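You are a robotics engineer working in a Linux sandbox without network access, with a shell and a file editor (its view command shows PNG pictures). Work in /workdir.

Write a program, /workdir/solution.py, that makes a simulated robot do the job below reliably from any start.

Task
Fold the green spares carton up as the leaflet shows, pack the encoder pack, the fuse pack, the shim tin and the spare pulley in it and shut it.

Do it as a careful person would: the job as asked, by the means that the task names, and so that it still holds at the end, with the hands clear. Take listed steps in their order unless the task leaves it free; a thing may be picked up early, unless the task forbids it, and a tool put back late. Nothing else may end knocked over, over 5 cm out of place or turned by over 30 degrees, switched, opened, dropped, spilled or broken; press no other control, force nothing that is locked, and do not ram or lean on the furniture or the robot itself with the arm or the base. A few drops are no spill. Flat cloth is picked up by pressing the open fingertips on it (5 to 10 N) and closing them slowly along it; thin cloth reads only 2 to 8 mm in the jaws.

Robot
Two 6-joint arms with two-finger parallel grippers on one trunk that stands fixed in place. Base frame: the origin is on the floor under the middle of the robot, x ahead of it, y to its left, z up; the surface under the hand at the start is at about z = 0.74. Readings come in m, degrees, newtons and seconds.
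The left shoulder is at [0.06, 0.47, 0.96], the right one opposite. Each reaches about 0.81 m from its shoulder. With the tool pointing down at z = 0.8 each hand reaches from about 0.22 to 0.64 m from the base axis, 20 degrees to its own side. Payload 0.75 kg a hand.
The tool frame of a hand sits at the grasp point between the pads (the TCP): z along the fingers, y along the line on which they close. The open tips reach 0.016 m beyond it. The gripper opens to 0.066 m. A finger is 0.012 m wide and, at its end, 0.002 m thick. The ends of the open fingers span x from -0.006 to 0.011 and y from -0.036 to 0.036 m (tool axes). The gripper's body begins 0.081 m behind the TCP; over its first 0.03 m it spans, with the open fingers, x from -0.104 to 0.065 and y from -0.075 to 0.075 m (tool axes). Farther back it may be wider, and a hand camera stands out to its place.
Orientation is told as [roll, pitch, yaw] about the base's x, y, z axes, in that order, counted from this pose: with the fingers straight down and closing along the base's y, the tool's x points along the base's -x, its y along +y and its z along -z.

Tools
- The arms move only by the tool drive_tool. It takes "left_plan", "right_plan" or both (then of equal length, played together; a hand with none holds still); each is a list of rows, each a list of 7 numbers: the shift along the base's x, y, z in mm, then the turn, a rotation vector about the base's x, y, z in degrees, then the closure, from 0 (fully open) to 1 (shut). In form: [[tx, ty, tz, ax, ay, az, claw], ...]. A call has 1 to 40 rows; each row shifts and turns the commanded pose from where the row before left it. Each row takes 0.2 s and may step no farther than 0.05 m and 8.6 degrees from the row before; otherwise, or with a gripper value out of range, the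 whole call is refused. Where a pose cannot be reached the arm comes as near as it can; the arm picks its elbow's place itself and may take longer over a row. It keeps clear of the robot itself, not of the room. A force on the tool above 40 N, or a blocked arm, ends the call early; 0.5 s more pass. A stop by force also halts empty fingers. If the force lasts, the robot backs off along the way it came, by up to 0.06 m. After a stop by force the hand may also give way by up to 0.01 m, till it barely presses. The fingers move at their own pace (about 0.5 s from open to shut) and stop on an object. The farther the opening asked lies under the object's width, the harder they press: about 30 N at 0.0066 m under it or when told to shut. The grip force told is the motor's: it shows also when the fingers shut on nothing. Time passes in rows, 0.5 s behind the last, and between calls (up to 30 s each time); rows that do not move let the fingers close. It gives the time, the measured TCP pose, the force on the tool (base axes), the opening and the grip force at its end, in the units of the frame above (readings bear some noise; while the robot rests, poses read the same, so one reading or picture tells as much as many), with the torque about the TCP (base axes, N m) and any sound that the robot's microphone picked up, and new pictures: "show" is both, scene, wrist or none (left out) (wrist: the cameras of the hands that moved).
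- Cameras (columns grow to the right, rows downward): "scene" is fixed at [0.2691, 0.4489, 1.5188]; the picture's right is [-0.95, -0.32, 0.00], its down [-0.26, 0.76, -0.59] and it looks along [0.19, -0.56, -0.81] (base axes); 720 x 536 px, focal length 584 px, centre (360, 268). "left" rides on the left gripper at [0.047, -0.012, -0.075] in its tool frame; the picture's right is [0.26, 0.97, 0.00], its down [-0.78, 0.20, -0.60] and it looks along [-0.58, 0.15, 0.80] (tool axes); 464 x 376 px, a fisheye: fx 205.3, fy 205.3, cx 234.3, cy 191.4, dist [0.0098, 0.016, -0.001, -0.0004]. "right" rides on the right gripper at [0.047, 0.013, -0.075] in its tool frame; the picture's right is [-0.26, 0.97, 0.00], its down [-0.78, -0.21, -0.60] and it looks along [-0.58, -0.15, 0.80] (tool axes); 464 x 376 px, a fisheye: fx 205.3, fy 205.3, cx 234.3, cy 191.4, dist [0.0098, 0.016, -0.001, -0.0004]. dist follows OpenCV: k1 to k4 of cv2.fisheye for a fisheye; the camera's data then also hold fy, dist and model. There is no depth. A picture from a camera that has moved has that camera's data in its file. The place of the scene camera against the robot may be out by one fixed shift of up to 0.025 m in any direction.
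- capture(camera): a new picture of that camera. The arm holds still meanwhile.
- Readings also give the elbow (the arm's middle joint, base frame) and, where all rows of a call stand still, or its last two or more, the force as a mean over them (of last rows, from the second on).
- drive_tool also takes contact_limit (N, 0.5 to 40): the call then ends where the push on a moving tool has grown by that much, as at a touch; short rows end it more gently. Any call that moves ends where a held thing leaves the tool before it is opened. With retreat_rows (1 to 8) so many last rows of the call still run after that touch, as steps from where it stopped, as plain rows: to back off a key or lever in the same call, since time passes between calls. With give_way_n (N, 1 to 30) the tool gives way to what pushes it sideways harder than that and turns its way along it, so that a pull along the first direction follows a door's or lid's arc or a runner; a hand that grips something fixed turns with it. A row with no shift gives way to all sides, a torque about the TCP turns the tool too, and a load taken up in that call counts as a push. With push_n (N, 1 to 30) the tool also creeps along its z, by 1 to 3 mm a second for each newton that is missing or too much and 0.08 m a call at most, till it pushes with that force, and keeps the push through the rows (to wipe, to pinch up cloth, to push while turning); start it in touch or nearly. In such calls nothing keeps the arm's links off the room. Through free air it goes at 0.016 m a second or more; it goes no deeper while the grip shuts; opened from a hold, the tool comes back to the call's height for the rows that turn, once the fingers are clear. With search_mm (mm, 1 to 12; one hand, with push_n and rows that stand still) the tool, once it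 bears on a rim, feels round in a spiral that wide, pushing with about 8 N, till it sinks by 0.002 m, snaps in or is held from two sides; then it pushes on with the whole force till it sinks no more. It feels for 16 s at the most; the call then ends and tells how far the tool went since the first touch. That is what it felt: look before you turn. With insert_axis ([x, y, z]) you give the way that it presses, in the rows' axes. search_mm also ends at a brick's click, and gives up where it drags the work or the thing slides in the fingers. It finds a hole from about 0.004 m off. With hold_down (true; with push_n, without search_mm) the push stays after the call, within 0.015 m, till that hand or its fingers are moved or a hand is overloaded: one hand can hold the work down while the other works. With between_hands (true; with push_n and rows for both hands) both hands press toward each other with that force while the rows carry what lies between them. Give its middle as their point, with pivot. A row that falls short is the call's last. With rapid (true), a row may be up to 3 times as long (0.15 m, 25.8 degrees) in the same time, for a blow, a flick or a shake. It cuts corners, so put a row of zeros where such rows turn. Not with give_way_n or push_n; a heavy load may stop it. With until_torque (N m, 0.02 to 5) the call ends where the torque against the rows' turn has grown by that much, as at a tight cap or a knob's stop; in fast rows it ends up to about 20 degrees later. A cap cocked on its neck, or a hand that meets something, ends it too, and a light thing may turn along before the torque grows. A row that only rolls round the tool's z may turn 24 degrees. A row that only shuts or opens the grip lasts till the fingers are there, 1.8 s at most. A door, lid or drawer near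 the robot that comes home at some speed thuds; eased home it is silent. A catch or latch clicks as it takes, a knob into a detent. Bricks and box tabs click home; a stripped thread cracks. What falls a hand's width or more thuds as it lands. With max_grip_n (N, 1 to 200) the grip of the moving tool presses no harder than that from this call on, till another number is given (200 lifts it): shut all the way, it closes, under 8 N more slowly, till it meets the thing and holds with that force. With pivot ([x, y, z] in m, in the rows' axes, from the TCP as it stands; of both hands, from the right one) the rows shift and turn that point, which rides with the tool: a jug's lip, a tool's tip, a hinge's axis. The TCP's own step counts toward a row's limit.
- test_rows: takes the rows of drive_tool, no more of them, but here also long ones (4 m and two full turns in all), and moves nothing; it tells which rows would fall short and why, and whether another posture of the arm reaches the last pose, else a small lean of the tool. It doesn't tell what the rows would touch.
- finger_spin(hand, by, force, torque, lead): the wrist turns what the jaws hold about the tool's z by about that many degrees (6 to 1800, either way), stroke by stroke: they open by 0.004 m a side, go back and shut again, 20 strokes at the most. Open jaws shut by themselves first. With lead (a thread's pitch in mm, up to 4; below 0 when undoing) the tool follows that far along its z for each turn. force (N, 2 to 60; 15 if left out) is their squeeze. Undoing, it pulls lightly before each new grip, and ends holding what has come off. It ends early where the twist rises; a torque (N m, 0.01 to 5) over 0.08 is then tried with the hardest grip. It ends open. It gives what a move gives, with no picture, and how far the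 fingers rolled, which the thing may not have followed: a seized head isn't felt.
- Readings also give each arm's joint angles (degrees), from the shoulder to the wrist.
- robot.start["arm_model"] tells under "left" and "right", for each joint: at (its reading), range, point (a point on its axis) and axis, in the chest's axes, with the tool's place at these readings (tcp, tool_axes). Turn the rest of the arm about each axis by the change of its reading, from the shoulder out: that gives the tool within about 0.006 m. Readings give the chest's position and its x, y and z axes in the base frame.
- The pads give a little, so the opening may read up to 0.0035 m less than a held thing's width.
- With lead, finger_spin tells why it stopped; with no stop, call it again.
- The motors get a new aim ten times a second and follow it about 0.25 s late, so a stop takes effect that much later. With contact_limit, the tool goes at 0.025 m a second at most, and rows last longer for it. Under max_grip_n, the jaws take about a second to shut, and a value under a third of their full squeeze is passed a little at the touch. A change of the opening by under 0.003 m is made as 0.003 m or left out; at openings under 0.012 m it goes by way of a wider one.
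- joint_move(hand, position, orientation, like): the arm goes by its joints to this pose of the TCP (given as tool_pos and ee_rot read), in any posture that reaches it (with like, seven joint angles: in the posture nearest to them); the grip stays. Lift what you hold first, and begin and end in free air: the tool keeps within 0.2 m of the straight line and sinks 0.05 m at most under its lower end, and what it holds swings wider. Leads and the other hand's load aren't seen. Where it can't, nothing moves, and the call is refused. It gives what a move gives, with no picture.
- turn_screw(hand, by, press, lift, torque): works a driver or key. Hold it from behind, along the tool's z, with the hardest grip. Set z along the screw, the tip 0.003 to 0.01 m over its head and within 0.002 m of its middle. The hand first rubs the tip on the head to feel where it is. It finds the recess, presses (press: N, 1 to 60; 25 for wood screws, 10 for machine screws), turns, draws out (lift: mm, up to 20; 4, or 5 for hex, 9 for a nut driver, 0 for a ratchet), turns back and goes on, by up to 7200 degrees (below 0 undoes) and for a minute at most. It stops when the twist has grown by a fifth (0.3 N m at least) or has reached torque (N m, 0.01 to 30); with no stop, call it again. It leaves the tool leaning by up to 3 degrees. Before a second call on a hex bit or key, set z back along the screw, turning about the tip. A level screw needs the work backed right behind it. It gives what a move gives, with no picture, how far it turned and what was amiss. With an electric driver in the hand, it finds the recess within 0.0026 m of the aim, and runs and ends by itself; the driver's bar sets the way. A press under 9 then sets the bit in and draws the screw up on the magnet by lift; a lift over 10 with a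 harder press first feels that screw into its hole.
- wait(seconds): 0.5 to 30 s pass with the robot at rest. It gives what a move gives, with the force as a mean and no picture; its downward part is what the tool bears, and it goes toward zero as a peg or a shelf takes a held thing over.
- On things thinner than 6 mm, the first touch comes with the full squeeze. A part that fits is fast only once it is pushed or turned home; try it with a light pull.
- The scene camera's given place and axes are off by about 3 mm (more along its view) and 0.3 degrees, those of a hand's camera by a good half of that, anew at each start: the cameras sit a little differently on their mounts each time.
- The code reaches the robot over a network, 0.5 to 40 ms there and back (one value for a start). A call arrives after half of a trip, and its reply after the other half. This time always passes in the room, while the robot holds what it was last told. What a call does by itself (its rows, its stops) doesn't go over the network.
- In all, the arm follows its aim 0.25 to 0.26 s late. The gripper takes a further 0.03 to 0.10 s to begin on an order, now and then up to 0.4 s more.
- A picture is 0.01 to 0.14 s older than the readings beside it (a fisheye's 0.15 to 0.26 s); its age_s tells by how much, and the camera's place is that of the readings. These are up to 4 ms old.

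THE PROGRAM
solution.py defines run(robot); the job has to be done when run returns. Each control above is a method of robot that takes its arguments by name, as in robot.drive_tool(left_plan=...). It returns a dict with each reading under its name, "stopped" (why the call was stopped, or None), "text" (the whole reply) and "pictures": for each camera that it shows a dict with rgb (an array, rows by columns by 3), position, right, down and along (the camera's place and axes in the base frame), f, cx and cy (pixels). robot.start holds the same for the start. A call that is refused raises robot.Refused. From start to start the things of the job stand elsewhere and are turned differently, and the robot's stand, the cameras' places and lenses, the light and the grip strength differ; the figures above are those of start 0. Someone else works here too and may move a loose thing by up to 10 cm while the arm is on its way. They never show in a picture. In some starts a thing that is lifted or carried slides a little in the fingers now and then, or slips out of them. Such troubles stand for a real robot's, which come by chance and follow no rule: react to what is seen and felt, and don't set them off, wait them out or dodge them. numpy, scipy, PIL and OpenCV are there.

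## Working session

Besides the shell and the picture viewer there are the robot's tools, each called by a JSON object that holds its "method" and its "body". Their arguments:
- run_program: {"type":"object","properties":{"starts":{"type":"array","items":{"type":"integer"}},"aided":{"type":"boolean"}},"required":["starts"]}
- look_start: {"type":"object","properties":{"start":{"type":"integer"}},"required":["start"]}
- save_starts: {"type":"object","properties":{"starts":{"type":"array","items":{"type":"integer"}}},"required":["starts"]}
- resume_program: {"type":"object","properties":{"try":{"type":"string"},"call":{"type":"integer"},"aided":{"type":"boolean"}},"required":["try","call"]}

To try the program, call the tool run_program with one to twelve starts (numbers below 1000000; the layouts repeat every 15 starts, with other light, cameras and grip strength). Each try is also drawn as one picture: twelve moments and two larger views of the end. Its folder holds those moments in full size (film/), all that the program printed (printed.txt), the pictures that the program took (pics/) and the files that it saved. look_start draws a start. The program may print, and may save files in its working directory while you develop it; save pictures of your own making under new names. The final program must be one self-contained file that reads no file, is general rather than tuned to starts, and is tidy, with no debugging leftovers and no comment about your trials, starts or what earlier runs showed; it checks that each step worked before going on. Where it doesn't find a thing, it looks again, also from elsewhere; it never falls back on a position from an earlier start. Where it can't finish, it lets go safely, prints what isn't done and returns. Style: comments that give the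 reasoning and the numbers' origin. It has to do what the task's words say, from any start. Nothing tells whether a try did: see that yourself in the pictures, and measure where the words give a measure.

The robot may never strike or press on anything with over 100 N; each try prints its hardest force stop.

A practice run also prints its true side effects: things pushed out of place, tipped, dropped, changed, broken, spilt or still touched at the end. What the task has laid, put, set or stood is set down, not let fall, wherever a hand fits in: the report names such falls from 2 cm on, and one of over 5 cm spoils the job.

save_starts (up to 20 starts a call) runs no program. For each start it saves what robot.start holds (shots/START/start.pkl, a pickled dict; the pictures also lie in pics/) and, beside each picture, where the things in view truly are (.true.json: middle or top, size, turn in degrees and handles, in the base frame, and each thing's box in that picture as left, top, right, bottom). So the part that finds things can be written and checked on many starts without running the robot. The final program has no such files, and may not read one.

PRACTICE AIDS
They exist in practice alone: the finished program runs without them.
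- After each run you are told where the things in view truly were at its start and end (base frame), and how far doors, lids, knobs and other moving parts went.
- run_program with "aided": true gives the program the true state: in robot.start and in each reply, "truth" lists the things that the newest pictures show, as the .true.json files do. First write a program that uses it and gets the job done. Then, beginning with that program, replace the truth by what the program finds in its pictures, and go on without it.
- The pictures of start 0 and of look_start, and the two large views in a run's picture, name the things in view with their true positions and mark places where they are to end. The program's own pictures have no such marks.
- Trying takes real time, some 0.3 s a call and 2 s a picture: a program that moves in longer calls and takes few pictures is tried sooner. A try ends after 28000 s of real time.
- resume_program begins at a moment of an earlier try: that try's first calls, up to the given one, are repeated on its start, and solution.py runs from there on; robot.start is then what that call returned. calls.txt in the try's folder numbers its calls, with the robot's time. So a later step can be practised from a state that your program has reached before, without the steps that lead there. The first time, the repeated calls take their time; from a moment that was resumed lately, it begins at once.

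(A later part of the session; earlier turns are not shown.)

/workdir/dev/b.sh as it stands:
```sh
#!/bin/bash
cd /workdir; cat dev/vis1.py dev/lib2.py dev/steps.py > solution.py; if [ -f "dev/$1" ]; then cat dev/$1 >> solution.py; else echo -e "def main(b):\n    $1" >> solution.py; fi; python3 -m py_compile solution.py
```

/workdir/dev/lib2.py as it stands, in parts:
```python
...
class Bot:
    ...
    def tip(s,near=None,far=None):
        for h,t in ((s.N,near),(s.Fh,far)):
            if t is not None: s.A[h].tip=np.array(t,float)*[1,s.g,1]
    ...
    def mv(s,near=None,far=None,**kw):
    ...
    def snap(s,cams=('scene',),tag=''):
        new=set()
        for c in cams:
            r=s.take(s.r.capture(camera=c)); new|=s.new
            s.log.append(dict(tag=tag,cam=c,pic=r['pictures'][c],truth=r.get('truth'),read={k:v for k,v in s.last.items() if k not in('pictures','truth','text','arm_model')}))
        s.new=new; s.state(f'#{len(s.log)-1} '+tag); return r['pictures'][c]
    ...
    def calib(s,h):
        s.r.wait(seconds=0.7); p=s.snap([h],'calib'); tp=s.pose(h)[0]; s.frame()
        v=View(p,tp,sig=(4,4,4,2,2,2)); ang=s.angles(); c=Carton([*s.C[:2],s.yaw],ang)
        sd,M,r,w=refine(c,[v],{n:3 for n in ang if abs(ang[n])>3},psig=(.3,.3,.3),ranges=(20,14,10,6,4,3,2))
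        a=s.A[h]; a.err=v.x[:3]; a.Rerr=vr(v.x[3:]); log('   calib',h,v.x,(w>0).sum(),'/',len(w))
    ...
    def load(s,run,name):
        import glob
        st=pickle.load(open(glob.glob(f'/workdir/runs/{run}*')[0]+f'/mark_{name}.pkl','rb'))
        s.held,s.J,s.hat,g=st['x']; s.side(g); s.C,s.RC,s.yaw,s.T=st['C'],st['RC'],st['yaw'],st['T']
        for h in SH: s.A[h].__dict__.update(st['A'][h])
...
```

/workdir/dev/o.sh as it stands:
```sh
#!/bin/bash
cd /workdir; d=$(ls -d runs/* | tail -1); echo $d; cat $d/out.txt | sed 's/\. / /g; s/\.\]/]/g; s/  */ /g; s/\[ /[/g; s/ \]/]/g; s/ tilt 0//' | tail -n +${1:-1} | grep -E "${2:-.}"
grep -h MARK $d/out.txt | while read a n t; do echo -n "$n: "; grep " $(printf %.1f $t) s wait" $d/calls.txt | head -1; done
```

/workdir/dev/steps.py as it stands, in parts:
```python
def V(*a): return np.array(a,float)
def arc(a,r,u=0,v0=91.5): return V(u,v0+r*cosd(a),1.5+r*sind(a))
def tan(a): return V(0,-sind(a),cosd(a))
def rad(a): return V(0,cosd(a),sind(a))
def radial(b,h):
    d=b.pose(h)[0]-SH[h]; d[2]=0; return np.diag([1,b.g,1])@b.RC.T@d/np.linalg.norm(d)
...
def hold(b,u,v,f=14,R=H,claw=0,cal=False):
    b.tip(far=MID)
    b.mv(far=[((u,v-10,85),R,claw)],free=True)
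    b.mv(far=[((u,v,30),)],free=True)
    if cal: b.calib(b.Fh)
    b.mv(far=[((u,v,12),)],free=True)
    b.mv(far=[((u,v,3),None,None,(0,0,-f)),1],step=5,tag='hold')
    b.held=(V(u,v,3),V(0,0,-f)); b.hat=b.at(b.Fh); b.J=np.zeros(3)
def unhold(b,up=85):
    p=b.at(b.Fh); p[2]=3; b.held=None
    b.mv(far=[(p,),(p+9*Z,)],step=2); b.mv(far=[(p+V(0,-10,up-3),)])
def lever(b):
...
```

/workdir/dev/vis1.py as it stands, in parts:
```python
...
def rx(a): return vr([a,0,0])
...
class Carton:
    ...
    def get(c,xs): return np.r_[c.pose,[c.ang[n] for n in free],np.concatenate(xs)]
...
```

```bash
cd /workdir && cat dev/lib2.py
```

```text
import numpy as np, pickle, cv2
from scipy.spatial.transform import Rotation as Rot
np.set_printoptions(precision=1,suppress=True,linewidth=200)
OUT=[]
def log(*a): OUT.append(' '.join(str(x) for x in a))
R0=np.diag([-1.,1,-1])
SH={'left':np.array([60.,470,960]),'right':np.array([60.,-470,960])}
SG={'left':-1,'right':1}
def fk(h,q):
    g=SG[h]; A=rz(g*q[0]); B=A@ry(q[1]); C=B@ry(q[2]); R=C@rz(g*q[3])@ry(q[4])@rz(g*q[5])
    return SH[h]+B@[60,0,300]+C@[0,0,300]+R@[0,0,200],R
def ik(h,p,R,near=None):
    g=SG[h]; w=np.array(p)-R@[0,0,200]-SH[h]
    a=np.arctan2(w[1],w[0]); r=np.hypot(w[0],w[1]); d=np.linalg.norm(w); L1=np.hypot(60,300); L2=300
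    c=(d*d-L1*L1-L2*L2)/(2*L1*L2); e=np.arccos(np.clip(c,-1,1)); o=np.arctan2(60,300)
    q2=np.arctan2(r,w[2])-np.arctan2(L2*np.sin(e),L1+L2*np.cos(e))-o; q3=e+o
    M=(rz(np.degrees(a))@ry(np.degrees(q2+q3))).T@R
    q5=np.arccos(np.clip(M[2,2],-1,1)); q4=np.arctan2(M[1,2],M[0,2]); q6=np.arctan2(M[2,1],-M[2,0])
    q=np.degrees([g*a,q2,q3,g*q4,q5,g*q6])
    if near is not None:
        alt=q*[1,1,1,1,-1,1]+[0,0,0,180,0,180]
        q,alt=[near+(x-near+180)%360-180 for x in (q,alt)]
        if abs(alt-near).sum()<abs(q-near).sum(): q=alt
    return q
def jq(r,h): return np.array(r[h+'_joint angles'])[[0,1,3,4,5,6]]
DELTA=np.array([.13,.65,.42,.15,.25,.1])
KP=np.array([67,270,210,40,110,10.])
class Arm:
    def __init__(s,b,h):
        s.b=b; s.h=h; s.cmd=b.pose(h); s.des=b.pose(h); s.claw=float(np.clip(1-b.last[h+'_width']/0.066,0,1))
        s.bias=np.zeros(6); s.dirn=np.zeros(6); s.tip=np.array([0,0,16.]); s.err=np.zeros(3); s.Rerr=np.eye(3); s.q=jq(b.last,h); s.F=np.zeros(3)
    def tcp(s,p,R):
        Rw=s.b.RC@R@R0; return s.b.W(p)-Rw@s.tip-s.err, s.Rerr.T@Rw
    def at(s,pose=None):
        p,R=pose or s.b.pose(s.h); R=s.Rerr@R
        return s.b.L(p+s.err+R@s.tip), s.b.RC.T@R@R0.T
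    def plan(s,way,step,turn):
        p,R=s.at(s.des); c=s.claw; F=s.F; path=[]
        for w in way:
            if isinstance(w,int): path+=[(p,R,c,F)]*w; continue
            P=p if w[0] is None else np.array(w[0],float); Q=R if len(w)<2 or w[1] is None else w[1]
            if len(w)>2 and w[2] is not None: c=w[2]
            G=np.array(w[3],float) if len(w)>3 else np.zeros(3)
            a=rv(Q@R.T); n=max(1,int(np.ceil(max(np.linalg.norm(P-p)/step,np.linalg.norm(a)/turn,np.linalg.norm(G-F)/5)-1e-6)))
            path+=[(p+(P-p)*k/n,vr(a*k/n)@R,c,F+(G-F)*k/n) for k in range(1,n+1)]; p,R,F=P,Q,G
        out=[]; q=ik(s.h,*s.des,near=s.q); d=s.dirn.copy(); cp,cR=s.cmd
        for p,R,c,F in path:
            des=s.tcp(p,R); q2=ik(s.h,*des,near=q); d=np.clip(d+(q2-q)/0.1,-1,1); q=q2
            if q[2]<14: log('!! reach',s.h,p)
            Fw=s.b.RC@F; dq=np.degrees(jac(s.h,q).T@np.r_[Fw,np.cross(des[1]@s.tip/1000,Fw)]/KP)
            P,Q=fk(s.h,q-s.bias+DELTA*d+dq)
            k=max(np.linalg.norm(P-cp)/48,np.linalg.norm(rv(Q@cR.T))/8.4)
            if k>1: P,Q=cp+(P-cp)/k,vr(rv(Q@cR.T)/k)@cR
            out.append(([float(x) for x in np.r_[P-cp,rv(Q@cR.T),c]],des,(P,Q),d,q,F)); cp,cR=P,Q
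        return out
class Bot:
    def __init__(s,robot):
        s.r=robot; s.last=robot.start; s.log=[]; s.T={}; s.D=[]; s.held=None; s.J=np.zeros(3); s.hat=None; s.g=1
        s.take(robot.start); s.A={h:Arm(s,h) for h in SH}
    def take(s,r):
        if 'left_tool_pos' in r: s.last=r
        s.new=set()
        for t in r.get('truth') or []:
            n=t['name'].replace('green spares carton','c'); s.T[n]=t; s.new.add(n)
        return r
    def pose(s,h):
        return np.array(s.last[h+'_tool_pos'])*1000, Rot.from_euler('xyz',s.last[h+'_ee_rot'],degrees=True).as_matrix()@R0
    def frame(s):
        c=np.array(s.T['c']['centre'])*1000; a=s.T['c']['yaw']+90
        s.C=np.array([c[0],c[1],740.]); s.RC=rz(a); s.yaw=a
    def W(s,p): return s.C+s.RC@np.array(p,float)
    def L(s,p): return s.RC.T@(np.array(p,float)-s.C)
    def go(s,left=None,right=None,step=25,turn=6,tag='',free=False,**kw):
        P={h:s.A[h].plan(w,step,turn) for h,w in (('left',left),('right',right)) if w}
        n=max(len(v) for v in P.values())
        for h in P: P[h]+=[([0]*6+[P[h][-1][0][6]],)+P[h][-1][1:]]*(n-len(P[h]))
        s.check(P,tag)
        for i in range(0,n,40):
            r=s.take(s.r.drive_tool(**{h+'_plan':[row[0] for row in v[i:i+40]] for h,v in P.items()},**kw))
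            for h,v in P.items():
                a=s.A[h]; row,a.des,a.cmd,a.dirn,a.q,a.F=v[i:i+40][-1]; a.claw=row[6]
                if r['stopped']: a.cmd=a.des=s.pose(h); a.q=jq(r,h)
                s.D.append(dict(h=h,tag=tag,free=free,qc=ik(h,*a.cmd,near=a.q),qd=a.q,q=ik(h,*s.pose(h),near=a.q),d=a.dirn,F=r[h+'_force'],M=r[h+'_moment'],stop=r['stopped']))
            if r['stopped']: break
        s.say(tag,P.keys(),r)
        if free and not r['stopped']:
            for h in P: a=s.A[h]; e=ik(h,*s.pose(h),near=a.q)-a.q; a.bias=a.bias+0.5*np.clip(e,-1,1)*(abs(e).max()<4)
        return r
    def check(s,P,tag):
        from scipy.spatial import cKDTree
        n=len(next(iter(P.values()))); worst={}
        c=Carton([*s.C[:2],s.yaw],s.angles()); Rc,tc=c.world(); tree=cKDTree(np.einsum('nij,nj->ni',Rc[CI],CP)+tc[CI])
        for k in range(n):
            W={}
            for h,a in s.A.items():
                (p,R),cl=(P[h][k][1],P[h][k][0][6]) if h in P else (a.des,a.claw)
                G=hand(66*(1-cl)); W[h]=p+a.err+G@(a.Rerr@R).T; X=W[h]; body=G[:,2]<-66
                d={'table':X[body,2].min()-740-8,'platform':np.maximum(X[:,0]-175,X[:,2]-832).min(),'carton':tree.query(X[body])[0].min()}
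                for m,x in d.items(): worst[h+' '+m]=min(worst.get(h+' '+m,99),x)
            worst['hands']=min(worst.get('hands',99),cKDTree(W['left']).query(W['right'])[0].min()-5)
        bad={m:round(x) for m,x in worst.items() if x<10}
        if bad: log('!! near',tag,bad)
    def side(s,g):
        s.g=g; s.N='left' if g>0 else 'right'; s.Fh='right' if g>0 else 'left'
    def tip(s,near=None,far=None):
        for h,t in ((s.N,near),(s.Fh,far)):
            if t is not None: s.A[h].tip=np.array(t,float)*[1,s.g,1]
    def at(s,h):
        return s.A[h].at()[0]*[1,s.g,1]
    def mv(s,near=None,far=None,**kw):
        M=np.diag([1.,s.g,1])
        def m(way):
            if not way: return None
            out=[]
            for w in way:
                if isinstance(w,int): out.append(w); continue
                w=list(w)+[None]*(3-len(w))
                out.append(tuple([None if w[0] is None else M@np.array(w[0],float),None if w[1] is None else M@w[1]@M,w[2]]+([M@np.array(w[3],float)] if len(w)>3 else [])))
            return out
        return s.go(**{s.N:m(near),s.Fh:m(far)},**kw)
    def say(s,tag,hs,r):
        t=f"[{r['t']:.1f}] {tag}"
        for h in hs:
            a=s.A[h]; p,R=a.at(); pd,Rd=a.at(a.des)
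            t+=f" {h[0].upper()} p{p} e{p-pd} F{(s.RC.T@np.array(r[h+'_force'])).round()} w{r[h+'_width']*1000:.0f}"
        extra=[l for l in r['text'].split('\n') if not l.startswith(('t:','left_','right_','chest','left joints allow','right joints allow'))]
        log(t,*[e[:110] for e in extra if not e.startswith('stops so')])
    def snap(s,cams=('scene',),tag=''):
        new=set()
        for c in cams:
            r=s.take(s.r.capture(camera=c)); new|=s.new
            s.log.append(dict(tag=tag,cam=c,pic=r['pictures'][c],truth=r.get('truth'),read={k:v for k,v in s.last.items() if k not in('pictures','truth','text','arm_model')}))
        s.new=new; s.state(f'#{len(s.log)-1} '+tag); return r['pictures'][c]
    def state(s,tag=''):
        t=s.T['c']
        log('   >>',tag,'c',s.L(np.array(t['centre'])*1000),round(t['yaw']+90-s.yaw),'tilt',t['tilt'],'' if 'c' in s.new else '(old)',' '.join(f"{''.join(w[0] for w in n.split()[1:])}={v['now']:.0f}" for n,v in s.T.items() if 'moves' in v and n in s.new and abs(v['now'])>=0.5))
    def angles(s):
        ang={n:0. for n in NAMES[1:]}
        ang.update({''.join(w[0] for w in n.split()[1:]):v['now'] for n,v in s.T.items() if 'moves' in v and n.startswith('c ')}); return ang
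    def ang(s,n):
        if n[0]=='N': n=s.N[0]+n[1:]
        if n[0]=='F': n=s.Fh[0]+n[1:]
        return s.angles()[n]
    def calib(s,h):
        s.r.wait(seconds=0.7); p=s.snap([h],'calib'); tp=s.pose(h)[0]; s.frame()
        v=View(p,tp,sig=(4,4,4,2,2,2)); ang=s.angles(); c=Carton([*s.C[:2],s.yaw],ang)
        sd,M,r,w=refine(c,[v],{n:3 for n in ang if abs(ang[n])>3},psig=(.3,.3,.3),ranges=(20,14,10,6,4,3,2))
        a=s.A[h]; a.err=v.x[:3]; a.Rerr=vr(v.x[3:]); log('   calib',h,v.x,(w>0).sum(),'/',len(w))
    def stiff(s,h):
        a=s.A[h]; p,R=fk(h,a.q); J=jac(h,a.q); Jp=J[:3]+np.cross(J[3:].T,R@a.tip/1000).T; M=np.diag([1,s.g,1])@s.RC.T
        return M@np.linalg.inv(Jp@np.diag(1/KP)@Jp.T)@M.T/1000
    def servo(s,way,I=None,tag='',back=0.5,gain=0.6,lim=12,snap=False,**kw):
        I=np.zeros(3) if I is None else I
        for i,(p,R,c,F) in enumerate(way):
            F=np.array(F,float); far=None
            if s.held is not None:
                hp,hF=s.held; far=[(hp,None,None,hF+s.J-back*(F+I)*[1,1,0])]
            r=s.mv(near=[(p,R,c,F+I)],far=far,tag=f'{tag}{i} I{I.round()}',**kw)
            if r['stopped']: raise RuntimeError(r['stopped'])
            I=I+gain*s.stiff(s.N)@(p-s.at(s.N)); I*=min(1,lim/np.linalg.norm(I))
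            if far: s.J[:2]=np.clip(s.J[:2]+0.5*s.stiff(s.Fh)[:2,:2]@(s.hat-s.at(s.Fh))[:2],-8,8)
            if snap: s.snap([s.N] if snap is True else snap,f'{tag}{i}')
        return I
    def mark(s,name):
        s.take(s.r.wait(seconds=0.5))
        st=dict(x=(s.held,s.J,s.hat,s.g),C=s.C,RC=s.RC,yaw=s.yaw,T=s.T,A={h:{k:v for k,v in a.__dict__.items() if k!='b'} for h,a in s.A.items()})
        pickle.dump(st,open(f'mark_{name}.pkl','wb')); log('MARK',name,s.last['t'])
    def load(s,run,name):
        import glob
        st=pickle.load(open(glob.glob(f'/workdir/runs/{run}*')[0]+f'/mark_{name}.pkl','rb'))
        s.held,s.J,s.hat,g=st['x']; s.side(g); s.C,s.RC,s.yaw,s.T=st['C'],st['RC'],st['yaw'],st['T']
        for h in SH: s.A[h].__dict__.update(st['A'][h])
    def save(s):
        pickle.dump(s.log,open('log.pkl','wb')); pickle.dump(s.D,open('D.pkl','wb')); open('out.txt','w').write('\n'.join(OUT)+'\n')
def run(robot):
    b=Bot(robot)
    if robot.start['t']<0.01: b.frame()
    try: main(b)
    finally: b.save()
def jac(h,q):
    p,R=fk(h,q); J=np.zeros((6,6))
    for j in range(6):
        p2,R2=fk(h,q+np.eye(6)[j]*0.01); J[:3,j]=(p2-p)/1000/np.radians(0.01); J[3:,j]=rv(R2@R.T)/0.01
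    return J

def box(x,y,z,d=8):
    return np.stack(np.meshgrid(*[np.linspace(a,b,int((b-a)/d)+2) for a,b in (x,y,z)]),-1).reshape(-1,3)
BODY=np.vstack([box((-15,25),(-75,75),(-105,-78),12),box((-105,-60),(-22,22),(-140,-90),14),box((-60,-15),(-15,15),(-135,-105),14),box((35,66),(-28,28),(-105,-72),12),box((-30,35),(-36,36),(-215,-105),18)])
def hand(w):
    F=[(x,g*(w/2+y),16-d) for d in np.arange(0,80,6) for x in np.linspace(-4-.275*d,8+.275*d,3) for y in (.07*d,2+min(.424*d,30)) for g in (1,-1)]
    return np.vstack([F,BODY])
_y,_x=np.nonzero(LAB[::8,::8]>=0); CI=LAB[::8,::8][_y,_x]; CP=np.c_[_x*4.-180,_y*4.-150,np.full(len(_x),1.5)]
```

```bash
cd /workdir && cat dev/steps.py && cat dev/vis1.py
```

```text
def V(*a): return np.array(a,float)
def arc(a,r,u=0,v0=91.5): return V(u,v0+r*cosd(a),1.5+r*sind(a))
def tan(a): return V(0,-sind(a),cosd(a))
def rad(a): return V(0,cosd(a),sind(a))
def radial(b,h):
    d=b.pose(h)[0]-SH[h]; d[2]=0; return np.diag([1,b.g,1])@b.RC.T@d/np.linalg.norm(d)
H=rx(30)@rz(-90); T=rx(-45); LOW=(2,33,16); MID=(2,0,16); Z=V(0,0,1)
def hold(b,u,v,f=14,R=H,claw=0,cal=False):
    b.tip(far=MID)
    b.mv(far=[((u,v-10,85),R,claw)],free=True)
    b.mv(far=[((u,v,30),)],free=True)
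    if cal: b.calib(b.Fh)
    b.mv(far=[((u,v,12),)],free=True)
    b.mv(far=[((u,v,3),None,None,(0,0,-f)),1],step=5,tag='hold')
    b.held=(V(u,v,3),V(0,0,-f)); b.hat=b.at(b.Fh); b.J=np.zeros(3)
def unhold(b,up=85):
    p=b.at(b.Fh); p[2]=3; b.held=None
    b.mv(far=[(p,),(p+9*Z,)],step=2); b.mv(far=[(p+V(0,-10,up-3),)])
def lever(b):
    N=b.N; b.tip(near=LOW); b.mv(near=[((0,150,80),T,0)],free=True); b.mv(near=[((0,146,22),)],free=True); b.calib(N)
    hold(b,0,-104,cal=True); P=V(0,135.3,0)
    b.mv(near=[(P+[0,4,6],),(P+[0,4,-1],None,None,(0,0,-1))],step=5,tag='land')
    d=radial(b,N); b.mv(near=[(P,None,None,-10*rad(0)+3*d-[0,0,3]),1],step=4,tag='push')
    way=lambda a:(arc(a,226.8,0,-91.5),None,None,-10*rad(a)+3*d+tan(a))
    b.mv(near=[way(a) for a in (1,3,6,10,15,20,25,30,35,40,44)],step=8,tag='up'); b.r.wait(seconds=6)
    b.mv(near=[way(a) for a in (40,35,30,25,20)],step=12,tag='down')
    b.mv(near=[(way(20)[0],),(arc(19,255,0,-91.5),),((0,155,25),)],step=12,tag='off'); b.snap([N],'off')
    b.mv(near=[((0,140,4),),((0,123,2),)],step=8,tag='under')
    unhold(b,60); b.snap([N],'free')
def fold_side(b,under):
    N=b.N; hold(b,0,-15)
    if under:
        b.tip(near=LOW); b.mv(near=[((0,150,80),T,0)],free=True); b.mv(near=[((0,146,22),)],free=True); b.calib(N)
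        b.mv(near=[((0,141,6),),((0,139,2),),((0,125,3),)],step=6,tag='under')
    b.mv(near=[(arc(a,32),None,None,5*tan(a)) for a in np.linspace(15,110,7)],step=10,tag='up')
    b.servo([(arc(a,31),None,None,5*tan(a)) for a in (120,128,130)],tag='fold'); b.snap([N],'fold')
    b.r.wait(seconds=12)
    b.mv(near=[(arc(a,33),) for a in np.arange(120,50,-15)]+[((0,120,30),),((0,125,80),)],step=10,tag=f'back'); b.snap([N],f'back')
def ear(b,e,phi,dwell=10):
    """e=-1 front, +1 back"""
    N=b.N; R=rx(-15); d=14; b.tip(near=(2,0,16-d)); s=b.ang('Ns'); up=rad(s); n=tan(s); r=32 if e<0 else 28
    def way(f,F=0,off=0):
        al=V(e,0,0)*cosd(f)+n*sind(f); t=-V(e,0,0)*sind(f)+n*cosd(f); x,y,_=abs(R.T@t)
        return (V(e*58.2,91.5,1.5)+41.8*up+r*al-t*(1.5+9.8*x+8*y+off),R,1,F*t)
    p=way(0,off=10)[0]; b.mv(near=[(p+40*Z,R,1)],free=True); b.mv(near=[(p,)],free=True); b.calib(N)
    b.mv(near=[way(f,2.4) for f in np.arange(10,phi-10,15)],step=10,tag='sweep')
    b.servo([way(phi,2.4)]*2,tag='ear'); b.snap([N],'ear'); b.r.wait(seconds=dwell)
    b.mv(near=[way(f) for f in np.arange(phi-15,60,-15)]+[(way(60)[0]+45*Z,)],step=12,tag='back'); b.snap([N],'back')
def away(b): b.mv(near=[((0,130,100),T,0)])
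def part1(b):
    b.side(-1); lever(b); fold_side(b,False); unhold(b)
    b.mv(far=[((0,-150,90),rx(45),0)])
    b.side(1); fold_side(b,True); b.mark('sides')
    ear(b,-1,140); away(b); unhold(b); b.mv(far=[((0,-130,100),rx(45),0)])
    b.side(-1); hold(b,0,-15); ear(b,-1,140); away(b); unhold(b); b.mv(far=[((0,-130,100),rx(45),0)]); b.snap(['scene']); b.mark('ears')
import numpy as np, cv2
from scipy.spatial.transform import Rotation as Rot
def rv(R): return np.degrees(Rot.from_matrix(R).as_rotvec())
def vr(v):
    v=np.radians(np.array(v,float)); a=np.linalg.norm(v)
    if a<1e-12: return np.eye(3)
    x,y,z=v/a; K=np.array([[0,-z,y],[z,0,-x],[-y,x,0]])
    return np.eye(3)+np.sin(a)*K+(1-np.cos(a))*K@K
def rx(a): return vr([a,0,0])
def ry(a): return vr([0,a,0])
def rz(a): return vr([0,0,a])
def sind(a): return np.sin(np.radians(a))
def cosd(a): return np.cos(np.radians(a))
def mir(p): return [(u,-v) for u,v in p][::-1]
def sym(p): return p+mir(p)
side=[(-58.2,91.5),(58.2,91.5),(58.2,135.3),(-58.2,135.3)]
fe=[(-58.2,94.6),(-58.2,133.3),(-95,133.3),(-114.2,124.3),(-114.2,94.6)]
be=[(58.2,94.6),(108.2,94.6),(108.2,124.3),(90,133.3),(58.2,133.3)]
wing=[(110.5,87.3),(210.9,87.3),(197.3,123.5),(149.5,123.5),(135,116.2),(122,107.3),(114,98.3)]
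PAN={'base':(None,None,None,sym([(-61.5,91.5),(61.5,91.5)])),
'ls':('base',(0,91.5),(1,0),side),'rs':('base',(0,-91.5),(-1,0),mir(side)),
'lfe':('ls',(-58.2,0),(0,1),fe),'rfe':('rs',(-58.2,0),(0,1),mir(fe)),
'lbe':('ls',(58.2,0),(0,-1),be),'rbe':('rs',(58.2,0),(0,-1),mir(be)),
'fw':('base',(-61.5,0),(0,1),sym([(-104.5,93),(-61.5,93)])),
'wt':('fw',(-104.5,0),(0,1),sym([(-111.4,89.3),(-104.5,89.3)])),
'iw':('wt',(-111.4,0),(0,1),sym([(-152.8,32),(-156.1,34),(-156.1,68),(-152.8,70),(-152.8,87.7),(-111.4,89.3)])),
'bw':('base',(61.5,0),(0,-1),sym([(61.5,91.8),(104.8,91.8)])),
'l':('bw',(104.8,0),(0,-1),sym([(104.8,88.7),(218,88.7)])),
'llw':('l',(0,87.3),(1,0),wing),'rlw':('l',(0,-87.3),(-1,0),mir(wing)),
'tf':('l',(218,0),(0,-1),sym([(218,83.2),(252.8,72)]))}
NAMES=list(PAN); IDX={n:i for i,n in enumerate(NAMES)}
def frames(ang):
    out={'base':(np.eye(3),np.zeros(3))}
    for n in NAMES[1:]:
        par,h,ax,_=PAN[n]; R,t=out[par]; h=np.r_[h,1.5]; Q=vr(np.r_[ax,0]*ang[n]); out[n]=(R@Q,t+R@(h-Q@h))
    return np.array([out[n][0] for n in NAMES]),np.array([out[n][1] for n in NAMES])
def project(p,P):
    d=P-p['position']*1000; x,y,z=d@p['right'],d@p['down'],d@p['along']
    if p.get('model')=='fisheye':
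        r=np.hypot(x,y)+1e-9; t=np.arctan2(r,z); k=p['dist']; t2=np.minimum(t*t,3)
        s=t*(1+t2*(k[0]+t2*(k[1]+t2*(k[2]+t2*k[3]))))/r
    else: s=1/np.maximum(z,1)
    return np.stack([x*s*p['f']+p['cx'],y*s*p['f']+p['cy']],-1)
def moved(p,x,about=None):
    R=vr(x[3:]); q=dict(p); c=p['position']*1000; about=c if about is None else about
    q['position']=(about+R@(c-about)+x[:3])/1000
    for k in ('right','down','along'): q[k]=R@p[k]
    return q
def blank():
    lab=np.full((600,900),-1,'i2')
    for n in NAMES[::-1]:
        m=np.zeros(lab.shape,'u1'); cv2.fillPoly(m,[np.round((np.array(PAN[n][3])+[180,150])*32).astype('i4')],1,shift=4); lab[m>0]=IDX[n]
    P,N,I=[],[],[]
    for n in NAMES:
        poly=np.array(PAN[n][3],float); nxt=np.roll(poly,-1,0); sg=np.sign(np.sum(poly[:,0]*nxt[:,1]-poly[:,1]*nxt[:,0]))
        for A,B in zip(poly,nxt):
            L=np.linalg.norm(B-A); t=(B-A)/L; nr=np.array([t[1],-t[0]])*sg
            for s in np.arange(2.5,L-2,3):
                q=A+t*s; k=np.round((q+nr*0.9+[180,150])*2).astype(int)
                if lab[k[1],k[0]]<0: P.append(q); N.append(nr); I.append(IDX[n])
    for v in np.r_[np.arange(35,68,3),-np.arange(35,68,3)]:
        P+=[(-57.7,v),(-53,v)]; N+=[(1,0),(-1,0)]; I+=[0,0]
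    return lab,np.array(P,float),np.c_[N,np.zeros(len(N))],np.array(I)
LAB,EP,EN,EI=blank()
def cast(R,t,eye,P):
    """distance (as a share of eye->P) to the nearest panel on each ray, and that panel"""
    best=np.full(len(P),np.inf); who=np.full(len(P),-1)
    for i in range(len(NAMES)):
        e=R[i].T@(eye-t[i]); d=(P-eye)@R[i]; d[:,2]+=1e-9
        for z in (0,3):
            s=(z-e[2])/d[:,2]; k=np.round((e[:2]+s[:,None]*d[:,:2]+[180,150])*2).clip(0,[899,599]).astype(int)
            hit=(s>0)&(s<best)&(LAB[k[:,1],k[:,0]]==i); best[hit]=s[hit]; who[hit]=i
    return best,who
def sample(im,xy): return cv2.remap(im,xy[...,0].astype('f4').reshape(len(xy),-1),xy[...,1].astype('f4').reshape(len(xy),-1),cv2.INTER_LINEAR).reshape(xy.shape[:-1])
class View:
    def __init__(s,pic,about=None,x=None,sig=(3,3,3,1.5,1.5,1.5)):
        s.pic=pic; s.about=about; s.x0=np.zeros(6) if x is None else np.array(x,float); s.x=s.x0.copy(); s.sig=np.array(sig,float)
        im=cv2.GaussianBlur(pic['rgb'].astype('f4'),(0,0),0.8); tot=im.sum(2)
        s.lin=im[...,1]-im[...,0]; s.green=s.lin/(tot+30)
        s.level=np.median(s.green[s.green>0.06]) if (s.green>0.06).sum()>200 else 0.15
        warm=(im[...,0]-im[...,2])/(tot+30); ref=np.percentile(tot,80)
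        dark=((s.green<0.35*s.level)&(tot<0.55*ref)&(warm<0.13)).astype('u1')
        dark=cv2.morphologyEx(dark,cv2.MORPH_OPEN,np.ones((5,5),'u1'))
        s.free=(1-cv2.dilate(dark,np.ones((7,7),'u1'))).astype('f4'); s.free[:3]=s.free[-3:]=0; s.free[:,:3]=s.free[:,-3:]=0
    def cam(s,x=None): return moved(s.pic,s.x if x is None else x,s.about)
class Carton:
    def __init__(s,pose,ang=None):
        s.pose=np.array(pose,float); s.ang=dict(ang or {n:0. for n in NAMES[1:]})
    def copy(s): return Carton(s.pose,s.ang)
    def world(s):
        R,t=frames(s.ang); Q=rz(s.pose[2]); return Q@R,t@Q.T+[s.pose[0],s.pose[1],740]
    def edges(s,v,only=None):
        R,t=s.world(); cam=v.cam(); eye=cam['position']*1000
        k=np.arange(len(EI)) if only is None else np.flatnonzero(np.isin(EI,only)); I=EI[k]
        up=np.einsum('ij,ij->i',R[:,:,2],eye-t)>1.5
        L=np.c_[EP[k],3.*up[I]]; P=np.einsum('nij,nj->ni',R[I],L)+t[I]; N=np.einsum('nij,nj->ni',R[I],EN[k]); Z=R[I][:,:,2]*np.where(up[I],1,-1)[:,None]
        a=project(cam,P); tg=project(cam,P+np.cross(N,Z))-a; ln=np.linalg.norm(tg,axis=1)+1e-9; n=np.c_[tg[:,1],-tg[:,0]]/ln[:,None]
        face=((a-project(cam,P-N))*n).sum(1); n*=np.sign(face)[:,None]; cut=((project(cam,P-3*Z)-a)*n).sum(1)
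        px=np.linalg.norm(P-eye,axis=1)/cam['f']
        d,_=cast(R,t,eye,P-1.2*N); side=np.cross(np.cross(N,Z),P-eye); side*=(np.sign((side*N).sum(1))/np.linalg.norm(side,axis=1))[:,None]
        _,behind=cast(R,t,eye,P+side*(1.5*px+0.5)[:,None])
        ok=((1-d)*px*cam['f']<2)&(abs(face)*px>0.12)&((behind<0)|(cut>1.0))&(sample(v.free,a)>0.99)
        return dict(L=L[ok],I=I[ok],a=a[ok],n=n[ok],w=np.minimum(ln[ok]*1.5,1),k=k[ok])
    def score(s,v,only=None,tol=2):
        e=s.edges(v,only)
        if not len(e['I']): return e,np.zeros(0)
        return e,response(v,e,tol)[0].max(1)
def response(v,e,rg):
    o=np.arange(-rg-2,rg+2.01,0.5); S=e['a'][:,None]+e['n'][:,None]*o[None,:,None]
    G=sample(v.green,S); D=sample(v.lin,S); F=sample(v.free,S)
    drop=(G[:,:-8]-G[:,8:])/v.level
    ok=(G[:,:-8]>0.5*v.level)&(F[:,4:-4]>0.99)
    return np.clip(drop*1.5,0,1)*ok,(D[:,2:-6]-D[:,6:-2])*ok*(drop>0.3),o[4:-4]
def family(n): return [IDX[n]]+[i for m in NAMES[1:] if PAN[m][0]==n for i in family(m)]
def scan(c,views,n,span,step=3):
    best=None; a0=c.ang[n]; out=[]
    for a in np.arange(span[0],span[1]+.1,step):
        c.ang[n]=a; tot=0
        for v in views:
            e,r=c.score(v,family(n)); tot+=((r-0.4)*e['w']).sum()
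        out.append((tot,a))
    c.ang[n]=max(out)[1] if max(out)[0]>2 else a0
    return out
def refine(c,views,sig,psig=(5,5,2),ranges=(16,10,6,4,3,2),skip=(),c0=None):
    c0=c0 or c.copy(); free=list(sig); nf=len(free)
    S=np.r_[psig,[sig[n] for n in free],np.concatenate([v.sig for v in views])]
    def get(c,xs): return np.r_[c.pose,[c.ang[n] for n in free],np.concatenate(xs)]
    def put(z):
        c.pose=z[:3].copy(); c.ang.update(zip(free,z[3:3+nf]))
        for j,v in enumerate(views): v.x=z[3+nf+6*j:9+nf+6*j].copy()
    z0=get(c0,[v.x0 for v in views]); z=get(c,[v.x for v in views]); only=[i for i in range(len(NAMES)) if i not in skip]
    for rg in ranges:
        M=[]
        for v in views:
            e=c.edges(v,only)
            if len(e['I'])==0: M.append(None); continue
            _,D,o=response(v,e,rg); D=D*np.exp(-0.5*(o/(rg+1))**2) if rg>4 else D
            k=D.argmax(1); i=np.arange(len(k)); good=(D[i,k]>4)&(k>0)&(k<D.shape[1]-1); k=k.clip(1,D.shape[1]-2)
            y0,y1,y2=D[i,k-1],D[i,k],D[i,k+1]; d=o[k]+0.5*np.clip(0.5*(y0-y2)/np.minimum(y0-2*y1+y2,-1e-3),-.5,.5)
            e['tgt']=e['a']+e['n']*d[:,None]; e['good']=good; M.append(e)
        def res(z):
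            put(z); R,t=c.world()
            return np.concatenate([np.zeros(0)]+[((e['tgt']-project(v.cam(),np.einsum('nij,nj->ni',R[e['I']],e['L'])+t[e['I']]))*e['n']).sum(1) for v,e in zip(views,M) if e])
        w0=np.concatenate([np.zeros(0)]+[e['good']*e['w'] for e in M if e]); r=res(z)
        J=np.stack([(r-res(z+0.01*d))/0.01 for d in np.eye(len(z))],1)
        for it in range(4):
            w=w0/(1+(r/(0.3*rg))**2)**(1+(it>1))/max(1,0.25*rg)**2/2
            H=J.T@(J*w[:,None])+np.diag(S**-2.); z=z+np.linalg.solve(H,J.T@(w*r)-(z-z0)/S**2); r=res(z)
    return dict(zip(free,np.sqrt(np.diag(np.linalg.inv(H)))[3:3+nf])),M,r,w0
def draw(c,v,M=None,k=2):
    im=cv2.resize((255*(v.pic['rgb']/255.)**.7*(0.6+0.4*v.free[...,None])).astype('u1'),None,fx=k,fy=k,interpolation=cv2.INTER_CUBIC)
    e,r=c.score(v)
    for a,x in zip(e['a'],r): cv2.circle(im,tuple(np.round((a+.5)*k-.5).astype(int).tolist()),1,(0,0,255) if x>0.5 else (255,0,0),-1)
    return im
```

```bash
cd /workdir && ls shots/13 shots/13/pics 2>/dev/null; python3 - <<'E'
import json,glob
f=sorted(glob.glob('shots/13/**/*scene*.true.json',recursive=True))[0]
d=json.load(open(f))
d=d if isinstance(d,list) else d.get('things',d)
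for t in d:
    if 'carton' in t['name'] and ('left' in t['name']): continue
    print({k:v for k,v in t.items() if k not in('box',)})
E
cat dev/e9.py | head -30; cat dev/mont.py
```

```text
shots/13:
pics
start.pkl

shots/13/pics:
000_left.json
000_left.png
000_left.true.json
000_right.json
000_right.png
000_right.true.json
000_scene.json
000_scene.png
000_scene.true.json
{'name': 'green spares carton', 'centre': [0.401, -0.005, 0.741], 'size': [0.183, 0.123, 0.003], 'yaw': -90.0, 'tilt': 0, 'foot_top_z': [0.74, 0.743]}
{'name': 'encoder pack', 'centre': [0.282, 0.165, 0.749], 'size': [0.054, 0.038, 0.018], 'yaw': -58.0, 'tilt': 0, 'foot_top_z': [0.74, 0.758]}
{'name': 'green spares carton inside', 'top': [0.403, -0.005, 0.743], 'size': [0.156, 0.086], 'yaw': -90.0}
{'name': 'fuse pack', 'centre': [0.343, -0.231, 0.749], 'size': [0.05, 0.034, 0.018], 'yaw': -85.0, 'tilt': 0, 'foot_top_z': [0.74, 0.758]}
{'name': 'shim tin', 'centre': [0.512, -0.162, 0.749], 'size': [0.04, 0.04, 0.018], 'yaw': 178.0, 'tilt': 0, 'foot_top_z': [0.74, 0.758]}
{'name': 'spare pulley', 'centre': [0.508, 0.212, 0.748], 'size': [0.039, 0.039, 0.017], 'yaw': -80.0, 'tilt': 0, 'foot_top_z': [0.74, 0.757]}
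{'name': 'green spares carton front wall', 'centre': [0.318, -0.005, 0.741], 'moves': 'turns', 'axis': [-0.01, 1.0, 0.0], 'pivot': [0.34, -0.005, 0.741], 'now': -0.0, 'shut_open': [90.0, 0.0]}
{'name': 'green spares carton wall top', 'centre': [0.293, -0.005, 0.741], 'moves': 'turns', 'axis': [-0.01, 1.0, 0.0], 'pivot': [0.297, -0.005, 0.741], 'now': -0.0, 'shut_open': [90.0, 0.0]}
{'name': 'green spares carton inner wall', 'centre': [0.269, -0.005, 0.741], 'handles': [[0.255, -0.005, 0.741]], 'moves': 'turns', 'axis': [-0.01, 1.0, 0.0], 'pivot': [0.29, -0.005, 0.741], 'now': 0.0, 'shut_open': [90.0, 0.0]}
{'name': 'green spares carton right front ear', 'centre': [0.316, -0.118, 0.741], 'handles': [[0.296, -0.114, 0.741]], 'moves': 'turns', 'axis': [-0.01, 1.0, 0.0], 'pivot': [0.344, -0.119, 0.741], 'now': -0.0, 'shut_open': [90.0, 0.0]}
{'name': 'green spares carton right side', 'centre': [0.402, -0.118, 0.741], 'moves': 'turns', 'axis': [-1.0, -0.01, 0.0], 'pivot': [0.402, -0.096, 0.741], 'now': 0.0, 'shut_open': [90.0, 0.0]}
{'name': 'yellow tray', 'centre': [0.405, 0.32, 0.752], 'size': [0.16, 0.1, 0.025], 'yaw': -180.0, 'tilt': 0, 'foot_top_z': [0.74, 0.765]}
{'name': 'green spares carton back wall', 'centre': [0.484, -0.004, 0.741], 'moves': 'turns', 'axis': [0.01, -1.0, 0.0], 'pivot': [0.463, -0.004, 0.741], 'now': -0.0, 'shut_open': [90.0, 0.0]}
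def arc(a,r,u=0,v0=91.5): return np.array((u,v0+r*cosd(a),1.5+r*sind(a)))
def tan(a): return np.array([0,-sind(a),cosd(a)])
def rad(a): return np.array([0,cosd(a),sind(a)])
def push(a,r,f): return (arc(a,r),None,None,f*tan(a))
def wr(b,h):
    d=b.pose(h)[0]-SH[h]; d[2]=0; d/=np.linalg.norm(d); w=np.cross([0,0,1],d); F=np.array(b.last[h+'_force']); M=np.diag([1,b.g,1])@b.RC.T
    return np.array([F@w,F@d,F[2]]),M@w,M@d
H=rx(30)@rz(-90); T=rx(-45)
def hold(b,v,f,near):
    b.tip(near=(2,33,16),far=(2,0,16))
    b.mv(far=[((0,v-25,90),H,0)],near=[((0,150,80),T,0)],free=True)
    b.mv(far=[((0,v,30),H,0)],near=[((0,146,22),)],free=True)
    if near: b.calib(b.N); b.calib(b.Fh)
    b.mv(far=[((0,v,12),)],free=True)
    b.mv(far=[((0,v,3),None,None,(0,0,-f)),1],step=5,tag='hold')
def unhold(b,v):
    b.mv(far=[((0,v,3),),((0,v,12),)],step=2); b.mv(far=[((0,v-20,90),)],near=[((0,150,80),)])
def lever(b,poke):
    N=b.N; hold(b,-104,14,True); P=np.array([0,135.3,0])
    if poke:
        b.mv(near=[(P+[0,4,6],),(P+[0,4,-1],None,None,(0,0,-1))],step=5,tag='land')
        d=wr(b,N)[2]; b.mv(near=[(P,None,None,-10*rad(0)+3*d-[0,0,3]),1],step=4,tag='push')
        way=lambda a:(arc(a,226.8,0,-91.5),None,None,-10*rad(a)+3*d+tan(a))
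    else:
        b.mv(near=[(P+[0,6,6],),(P+[0,4,2],),(P+[0,-8,2],None,None,(0,-3,0))],step=5,tag='under')
        way=lambda a:(arc(a,214,0,-91.5),None,None,tan(a))
    for A in ((1,3,6),(10,15,20),(25,30,35,40)):
        b.mv(near=[way(a) for a in A],step=8,tag=f'up{A[-1]}'); b.snap([N],'up')
    b.snap(['scene'],'up'); b.r.wait(seconds=3)
    b.mv(near=[way(a) for a in (35,30,25,20,16)],step=12,tag='down')
import sys,pickle,cv2,numpy as np,glob
# usage: mont.py run idx,idx,... [cols] [width] [gain]
run=sorted(glob.glob(f'/workdir/runs/{sys.argv[1]}*'))[-1]
L=pickle.load(open(run+'/log.pkl','rb'))
a=sys.argv[2]
idx=[i for i,e in enumerate(L) if a=='all' or e['cam']==a] if not a[0].isdigit() else [int(x) for x in a.split(',')]
cols=int(sys.argv[3]) if len(sys.argv)>3 else 3
W=int(sys.argv[4]) if len(sys.argv)>4 else 464
g=float(sys.argv[5]) if len(sys.argv)>5 else 0.7
ims=[]
for i in idx:
    e=L[i]; im=e['pic']['rgb']; im=(255*(im/255.)**g).astype('u1')
    if e['cam']=='scene' and e.get('crop',True) and e.get('truth'):
        c=[t for t in e['truth'] if t['name']=='green spares carton']
        if c:
            p=e['pic']; d=np.array(c[0]['centre'])+[0.03,0,0.03]-p['position']; z=d@p['along']
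            x=d@p['right']/z*p['f']+p['cx']; y=d@p['down']/z*p['f']+p['cy']; h=0.23/z*p['f']
            im=cv2.warpAffine(im,np.array([[W/2/h,0,W/2-x*W/2/h],[0,W/2/h,W*.405-y*W/2/h]]),(W,int(W*.81)),flags=cv2.INTER_CUBIC)
    im=cv2.resize(im,(W,int(W*.81)),interpolation=cv2.INTER_CUBIC)
    cv2.putText(im,f"{i} {e['tag']}",(4,16),0,0.55,(255,0,0),2); ims.append(im)
while len(ims)%cols: ims.append(0*ims[0])
cv2.imwrite('/tmp/m.png',np.vstack([np.hstack(ims[i:i+cols]) for i in range(0,len(ims),cols)])[:,:,::-1])
```

```bash
cd /workdir && dev/o.sh 1 '>>|calib|stop|\] [a-z]|MARK|!!' | head -16; python3 dev/lay.py | head -40; cat dev/lay.py
```

```text
runs/019_start13
[2.4] R p[-5.6 -153.1 79] e[-5.6 -3.1 -1] F[1 1 2] w66
[3.5] R p[-2.2 -147.7 21.2] e[-2.2 -1.7 -0.8] F[-5 -2 4] w66
 >> #0 calib c [0 0 1] 0 
 calib right [-3.8 4.5 2.2 1.1 2.8 0.5] 268 / 307
[8.6] L p[-2.3 116.8 82.6] e[-2.3 2.8 -2.4] F[2 -1 3] w66
[9.7] L p[-1.3 108.4 27.4] e[-1.3 4.4 -2.6] F[-6 5 3] w66
 >> #1 calib c [0 0 1] 0 
 calib left [-3.1 -0.2 -4.7 1.6 -0.6 -1.7] 156 / 160
[11.8] L p[-1.2 106.8 9.8] e[-1.2 2.8 -2.2] F[-6 5 4] w66
[13.1] hold L p[-0.2 106.8 2.9] e[-0.2 2.8 -0.1] F[0 3 23] w66
[14.9] land R p[-2.3 -139.3 2.4] e[-2.3 0 3.4] F[-8 -8 15] w66
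[16.2] push R p[3.2 -133.7 2.5] e[3.2 1.6 2.5] F[-2 -15 6] w66
[22.0] up R p[-14.8 -56.7 154.1] e[-14.8 14.9 -5] F[-0 0 -4] w66
[31.1] down R p[-14.6 -99.9 83.9] e[-14.6 21.7 4.8] F[2 -0 3] w66
[33.9] off R p[-3.2 -155.5 23.6] e[-3.2 -0.5 -1.4] F[0 1 4] w66
 0 c 386   16  -6 | enc (357,216)[-50,196] spa (477,218)[69,210] fus (584,-201)[220,-195] shi (363,-150)[-6,-167]
 1 c 362   58  -5 | enc (614,195)[239,158] spa (265,320)[-119,253] fus (483,-164)[140,-211] shi (281,-130)[-64,-194]
 2 c 370  -52   4 | enc (397,135)[40,185] spa (280,263)[-68,321] fus (460,-243)[76,-197] shi (376,-342)[-14,-290]
 3 c 353   15  -2 | enc (292,222)[-68,205] spa (528,197)[169,188] fus (490,-204)[145,-214] shi (343,-160)[-4,-175]
 4 c 369   91 -30 | enc (635,189)[181,218] spa (293,294)[-167,138] fus (323,-188)[100,-265] shi (294,-60)[11,-168] yel [-133,303]
 5 c 387   55 -20 | enc (444,228)[-6,182] spa (584,209)[132,212] fus (524,-185)[211,-179] shi (347,-206)[52,-259] yel [-74,255]
 6 c 389  121   2 | enc (413,320)[31,198] spa (489,302)[106,177] fus (472,-77)[76,-201] shi (308,-143)[-90,-261]
 7 c 378  119   0 | enc (292,309)[-86,190] spa (551,320)[173,201] fus (341,-165)[-37,-284] shi (561,-67)[183,-186] yel [27,301]
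 8 c 360   66   2 | enc (380,245)[26,178] spa (497,239)[143,168] fus (467,-102)[101,-172] shi (394,-142)[27,-209] yel [56,302]
 9 c 354   25   4 | enc (384,191)[42,164] spa (567,194)[224,154] fus (431,-191)[62,-221] shi (293,-195)[-76,-215]
10 c 355   50   5 | enc (324,261)[-12,213] spa (477,261)[140,200] fus (270,-176)[-104,-218] shi (411,-112)[42,-166]
11 c 357   89  -8 | enc (456,271)[73,194] spa (311,277)[-72,180] fus (310,-125)[-17,-218] shi (336,-244)[26,-333] yel [8,285]
12 c 402  104  21 | enc (380,312)[54,202] spa (304,338)[-8,254] fus (536,-42)[73,-184] shi (340,-104)[-132,-172]
13 c 401   -5   0 | enc (282,165)[-119,170] spa (508,212)[107,217] fus (343,-231)[-58,-226] shi (512,-162)[111,-157] yel [4,325]
14 c 374   15  -4 | enc (345,214)[-43,196] spa (634,177)[248,180] fus (414,-170)[53,-182] shi (313,-155)[-49,-174] yel [10,306]
import json,glob,numpy as np
def layout(i):
    T={}
    for f in glob.glob(f'/workdir/shots/{i}/pics/*.true.json'):
        J=json.load(open(f)); J=J if isinstance(J,list) else J['things']
        for t in J: T[t['name']]=t
    return T
if __name__=='__main__':
  for i in range(15):
    T=layout(i); c=T['green spares carton']; C=np.array(c['centre'][:2])*1000; a=np.radians(c['yaw']+90); R=np.array([[np.cos(a),-np.sin(a)],[np.sin(a),np.cos(a)]])
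    s=f"{i:2d} c {C[0]:.0f} {C[1]:4.0f} {c['yaw']+90:3.0f} |"
    for n in ('encoder pack','spare pulley','fuse pack','shim tin','yellow tray','red tray'):
        if n in T: p=np.array(T[n]['centre'][:2])*1000; q=R.T@(p-C); s+=f" {n[:3]} "+(f"({p[0]:.0f},{p[1]:.0f})" if 'tray' not in n else '')+f"[{q[0]:.0f},{q[1]:.0f}]"
    print(s)
```

```bash
cd /workdir && python3 - <<'E'
import re
s=open('dev/steps.py').read()
a=s.index('def lever(b):'); e=s.index('def fold_side')
s=s[:a]+'''def lever(b):
    N=b.N; b.tip(near=LOW); b.mv(near=[((0,150,80),rx(-20),0)],free=True); b.mv(near=[((0,146,22),)],free=True); b.calib(N)
    hold(b,0,-104,cal=True); P=V(0,135.3,0)
    b.mv(near=[(P+[0,4,5],),(P+[0,4,-1],None,None,(0,0,-1))],step=5,tag='land')
    d=radial(b,N); b.mv(near=[(P,None,None,-9*rad(0)+2*d-[0,0,2]),1],step=4,tag='push')
    way=lambda a:(arc(a,226.8,0,-91.5),None,None,-9*rad(a)+2*d+tan(a))
    b.mv(near=[way(a) for a in (0,.5,1,2,3,5,8)],step=8,tag='up'); b.snap([N],'up')
    b.mv(near=[way(a) for a in (10,15,20,25,30,35,40,44)],step=8,tag='up'); b.snap([N],'up'); b.r.wait(seconds=6)
    b.mv(near=[way(a) for a in (40,35,30,25,22)],step=12,tag='down')
    b.mv(near=[(way(22)[0],),(arc(21,255,0,-91.5),),((0,155,25),T)],step=12,tag='off'); b.calib(N)
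    b.mv(near=[((0,140,4),),((0,123,2),)],step=8,tag='under')
    unhold(b,60); b.snap([N],'free')
'''+s[e:]
open('dev/steps.py','w').write(s)
E
dev/b.sh 'part1(b)'
```

```text
(no output)
```

{"method": "run_program", "body": {"starts": [13], "aided": true}}

```text
start 13: the program ran to its end; ended at 177 s after 94 calls; force stops 1, the hardest at 49 N; side effects: none; picture: runs/020_start13/film.png
truly, at the start (base frame, m): green spares carton middle [0.401, -0.005, 0.741], turned -90.0 degrees; encoder pack middle [0.282, 0.165, 0.749], turned -58.0 degrees; green spares carton inside top [0.403, -0.005, 0.743], turned -90.0 degrees; fuse pack middle [0.343, -0.231, 0.749], turned -85.0 degrees; shim tin middle [0.512, -0.162, 0.749], turned 178.0 degrees; spare pulley middle [0.508, 0.212, 0.748], turned -80.0 degrees; green spares carton left front ear middle [0.315, 0.108, 0.741], turned to -0.0 degrees (shut 90.0, open 0.0); green spares carton left side middle [0.4, 0.109, 0.741], turned to 0.0 degrees (shut 90.0, open 0.0); green spares carton front wall middle [0.318, -0.005, 0.741], turned to -0.0 degrees (shut 90.0, open 0.0); green spares carton wall top middle [0.293, -0.005, 0.741], turned to -0.0 degrees (shut 90.0, open 0.0); green spares carton inner wall middle [0.269, -0.005, 0.741], turned to 0.0 degrees (shut 90.0, open 0.0); green spares carton left back ear middle [0.483, 0.109, 0.741], turned to 0.0 degrees (shut 90.0, open 0.0); green spares carton right front ear middle [0.316, -0.118, 0.741], turned to -0.0 degrees (shut 90.0, open 0.0); green spares carton right side middle [0.402, -0.118, 0.741], turned to 0.0 degrees (shut 90.0, open 0.0); yellow tray middle [0.405, 0.32, 0.752], turned -180.0 degrees;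 green spares carton back wall middle [0.484, -0.004, 0.741], turned to -0.0 degrees (shut 90.0, open 0.0)
truly, at the end (base frame, m): green spares carton middle [0.414, 0.014, 0.742], turned -90.0 degrees; encoder pack middle [0.282, 0.166, 0.749], turned -58.0 degrees; green spares carton inside top [0.416, 0.014, 0.743], turned -90.0 degrees; fuse pack middle [0.343, -0.231, 0.749], turned -85.0 degrees; shim tin middle [0.512, -0.162, 0.749], turned 178.0 degrees; spare pulley middle [0.508, 0.212, 0.748], turned -80.0 degrees; green spares carton left side middle [0.414, 0.128, 0.742], turned to 0.0 degrees (shut 90.0, open 0.0); green spares carton right side middle [0.413, -0.099, 0.742], turned to 0.1 degrees (shut 90.0, open 0.0); green spares carton left front ear middle [0.329, 0.128, 0.742], turned to 0.0 degrees (shut 90.0, open 0.0); green spares carton left back ear middle [0.497, 0.127, 0.742], turned to 0.2 degrees (shut 90.0, open 0.0); green spares carton right back ear middle [0.496, -0.099, 0.742], turned to 0.1 degrees (shut 90.0, open 0.0); green spares carton right front ear middle [0.328, -0.098, 0.742], turned to 0.1 degrees (shut 90.0, open 0.0); green spares carton back wall middle [0.497, 0.014, 0.742], turned to -0.0 degrees (shut 90.0, open 0.0); green spares carton front wall middle [0.331, 0.015, 0.742], turned to 0.3 degrees (shut 90.0, open 0.0); yellow tray middle [0.405, 0.32, 0.752], turned -180.0 degrees; green spares carton left lid wing middle [0.578, 0.117, 0.742], turned to 1.3 degrees (shut 90.0, open 0.0)
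truly, parts that move: green spares carton left front ear turns from 90 (shut) to 0 (open) degrees: -0 at the start, -0 to 0.2 on the way, 0 at the end; green spares carton left side turns from 90 (shut) to 0 (open) degrees: 0 at the start, 0 to 6.4 on the way, 0 at the end; green spares carton front wall turns from 90 (shut) to 0 (open) degrees: -0 at the start, -0 to 1 on the way, 0.3 at the end; green spares carton wall top turns from 90 (shut) to 0 (open) degrees: -0 at the start, -0 to -0 on the way, -0 at the end; green spares carton inner wall turns from 90 (shut) to 0 (open) degrees: 0 at the start, 0 to 0 on the way, -0 at the end; green spares carton left back ear turns from 90 (shut) to 0 (open) degrees: 0 at the start, 0 to 0.3 on the way, 0.2 at the end; green spares carton right front ear turns from 90 (shut) to 0 (open) degrees: -0 at the start, -0 to 0.1 on the way, 0.1 at the end; green spares carton right side turns from 90 (shut) to 0 (open) degrees: 0 at the start, 0 to 2.4 on the way, 0.1 at the end
```

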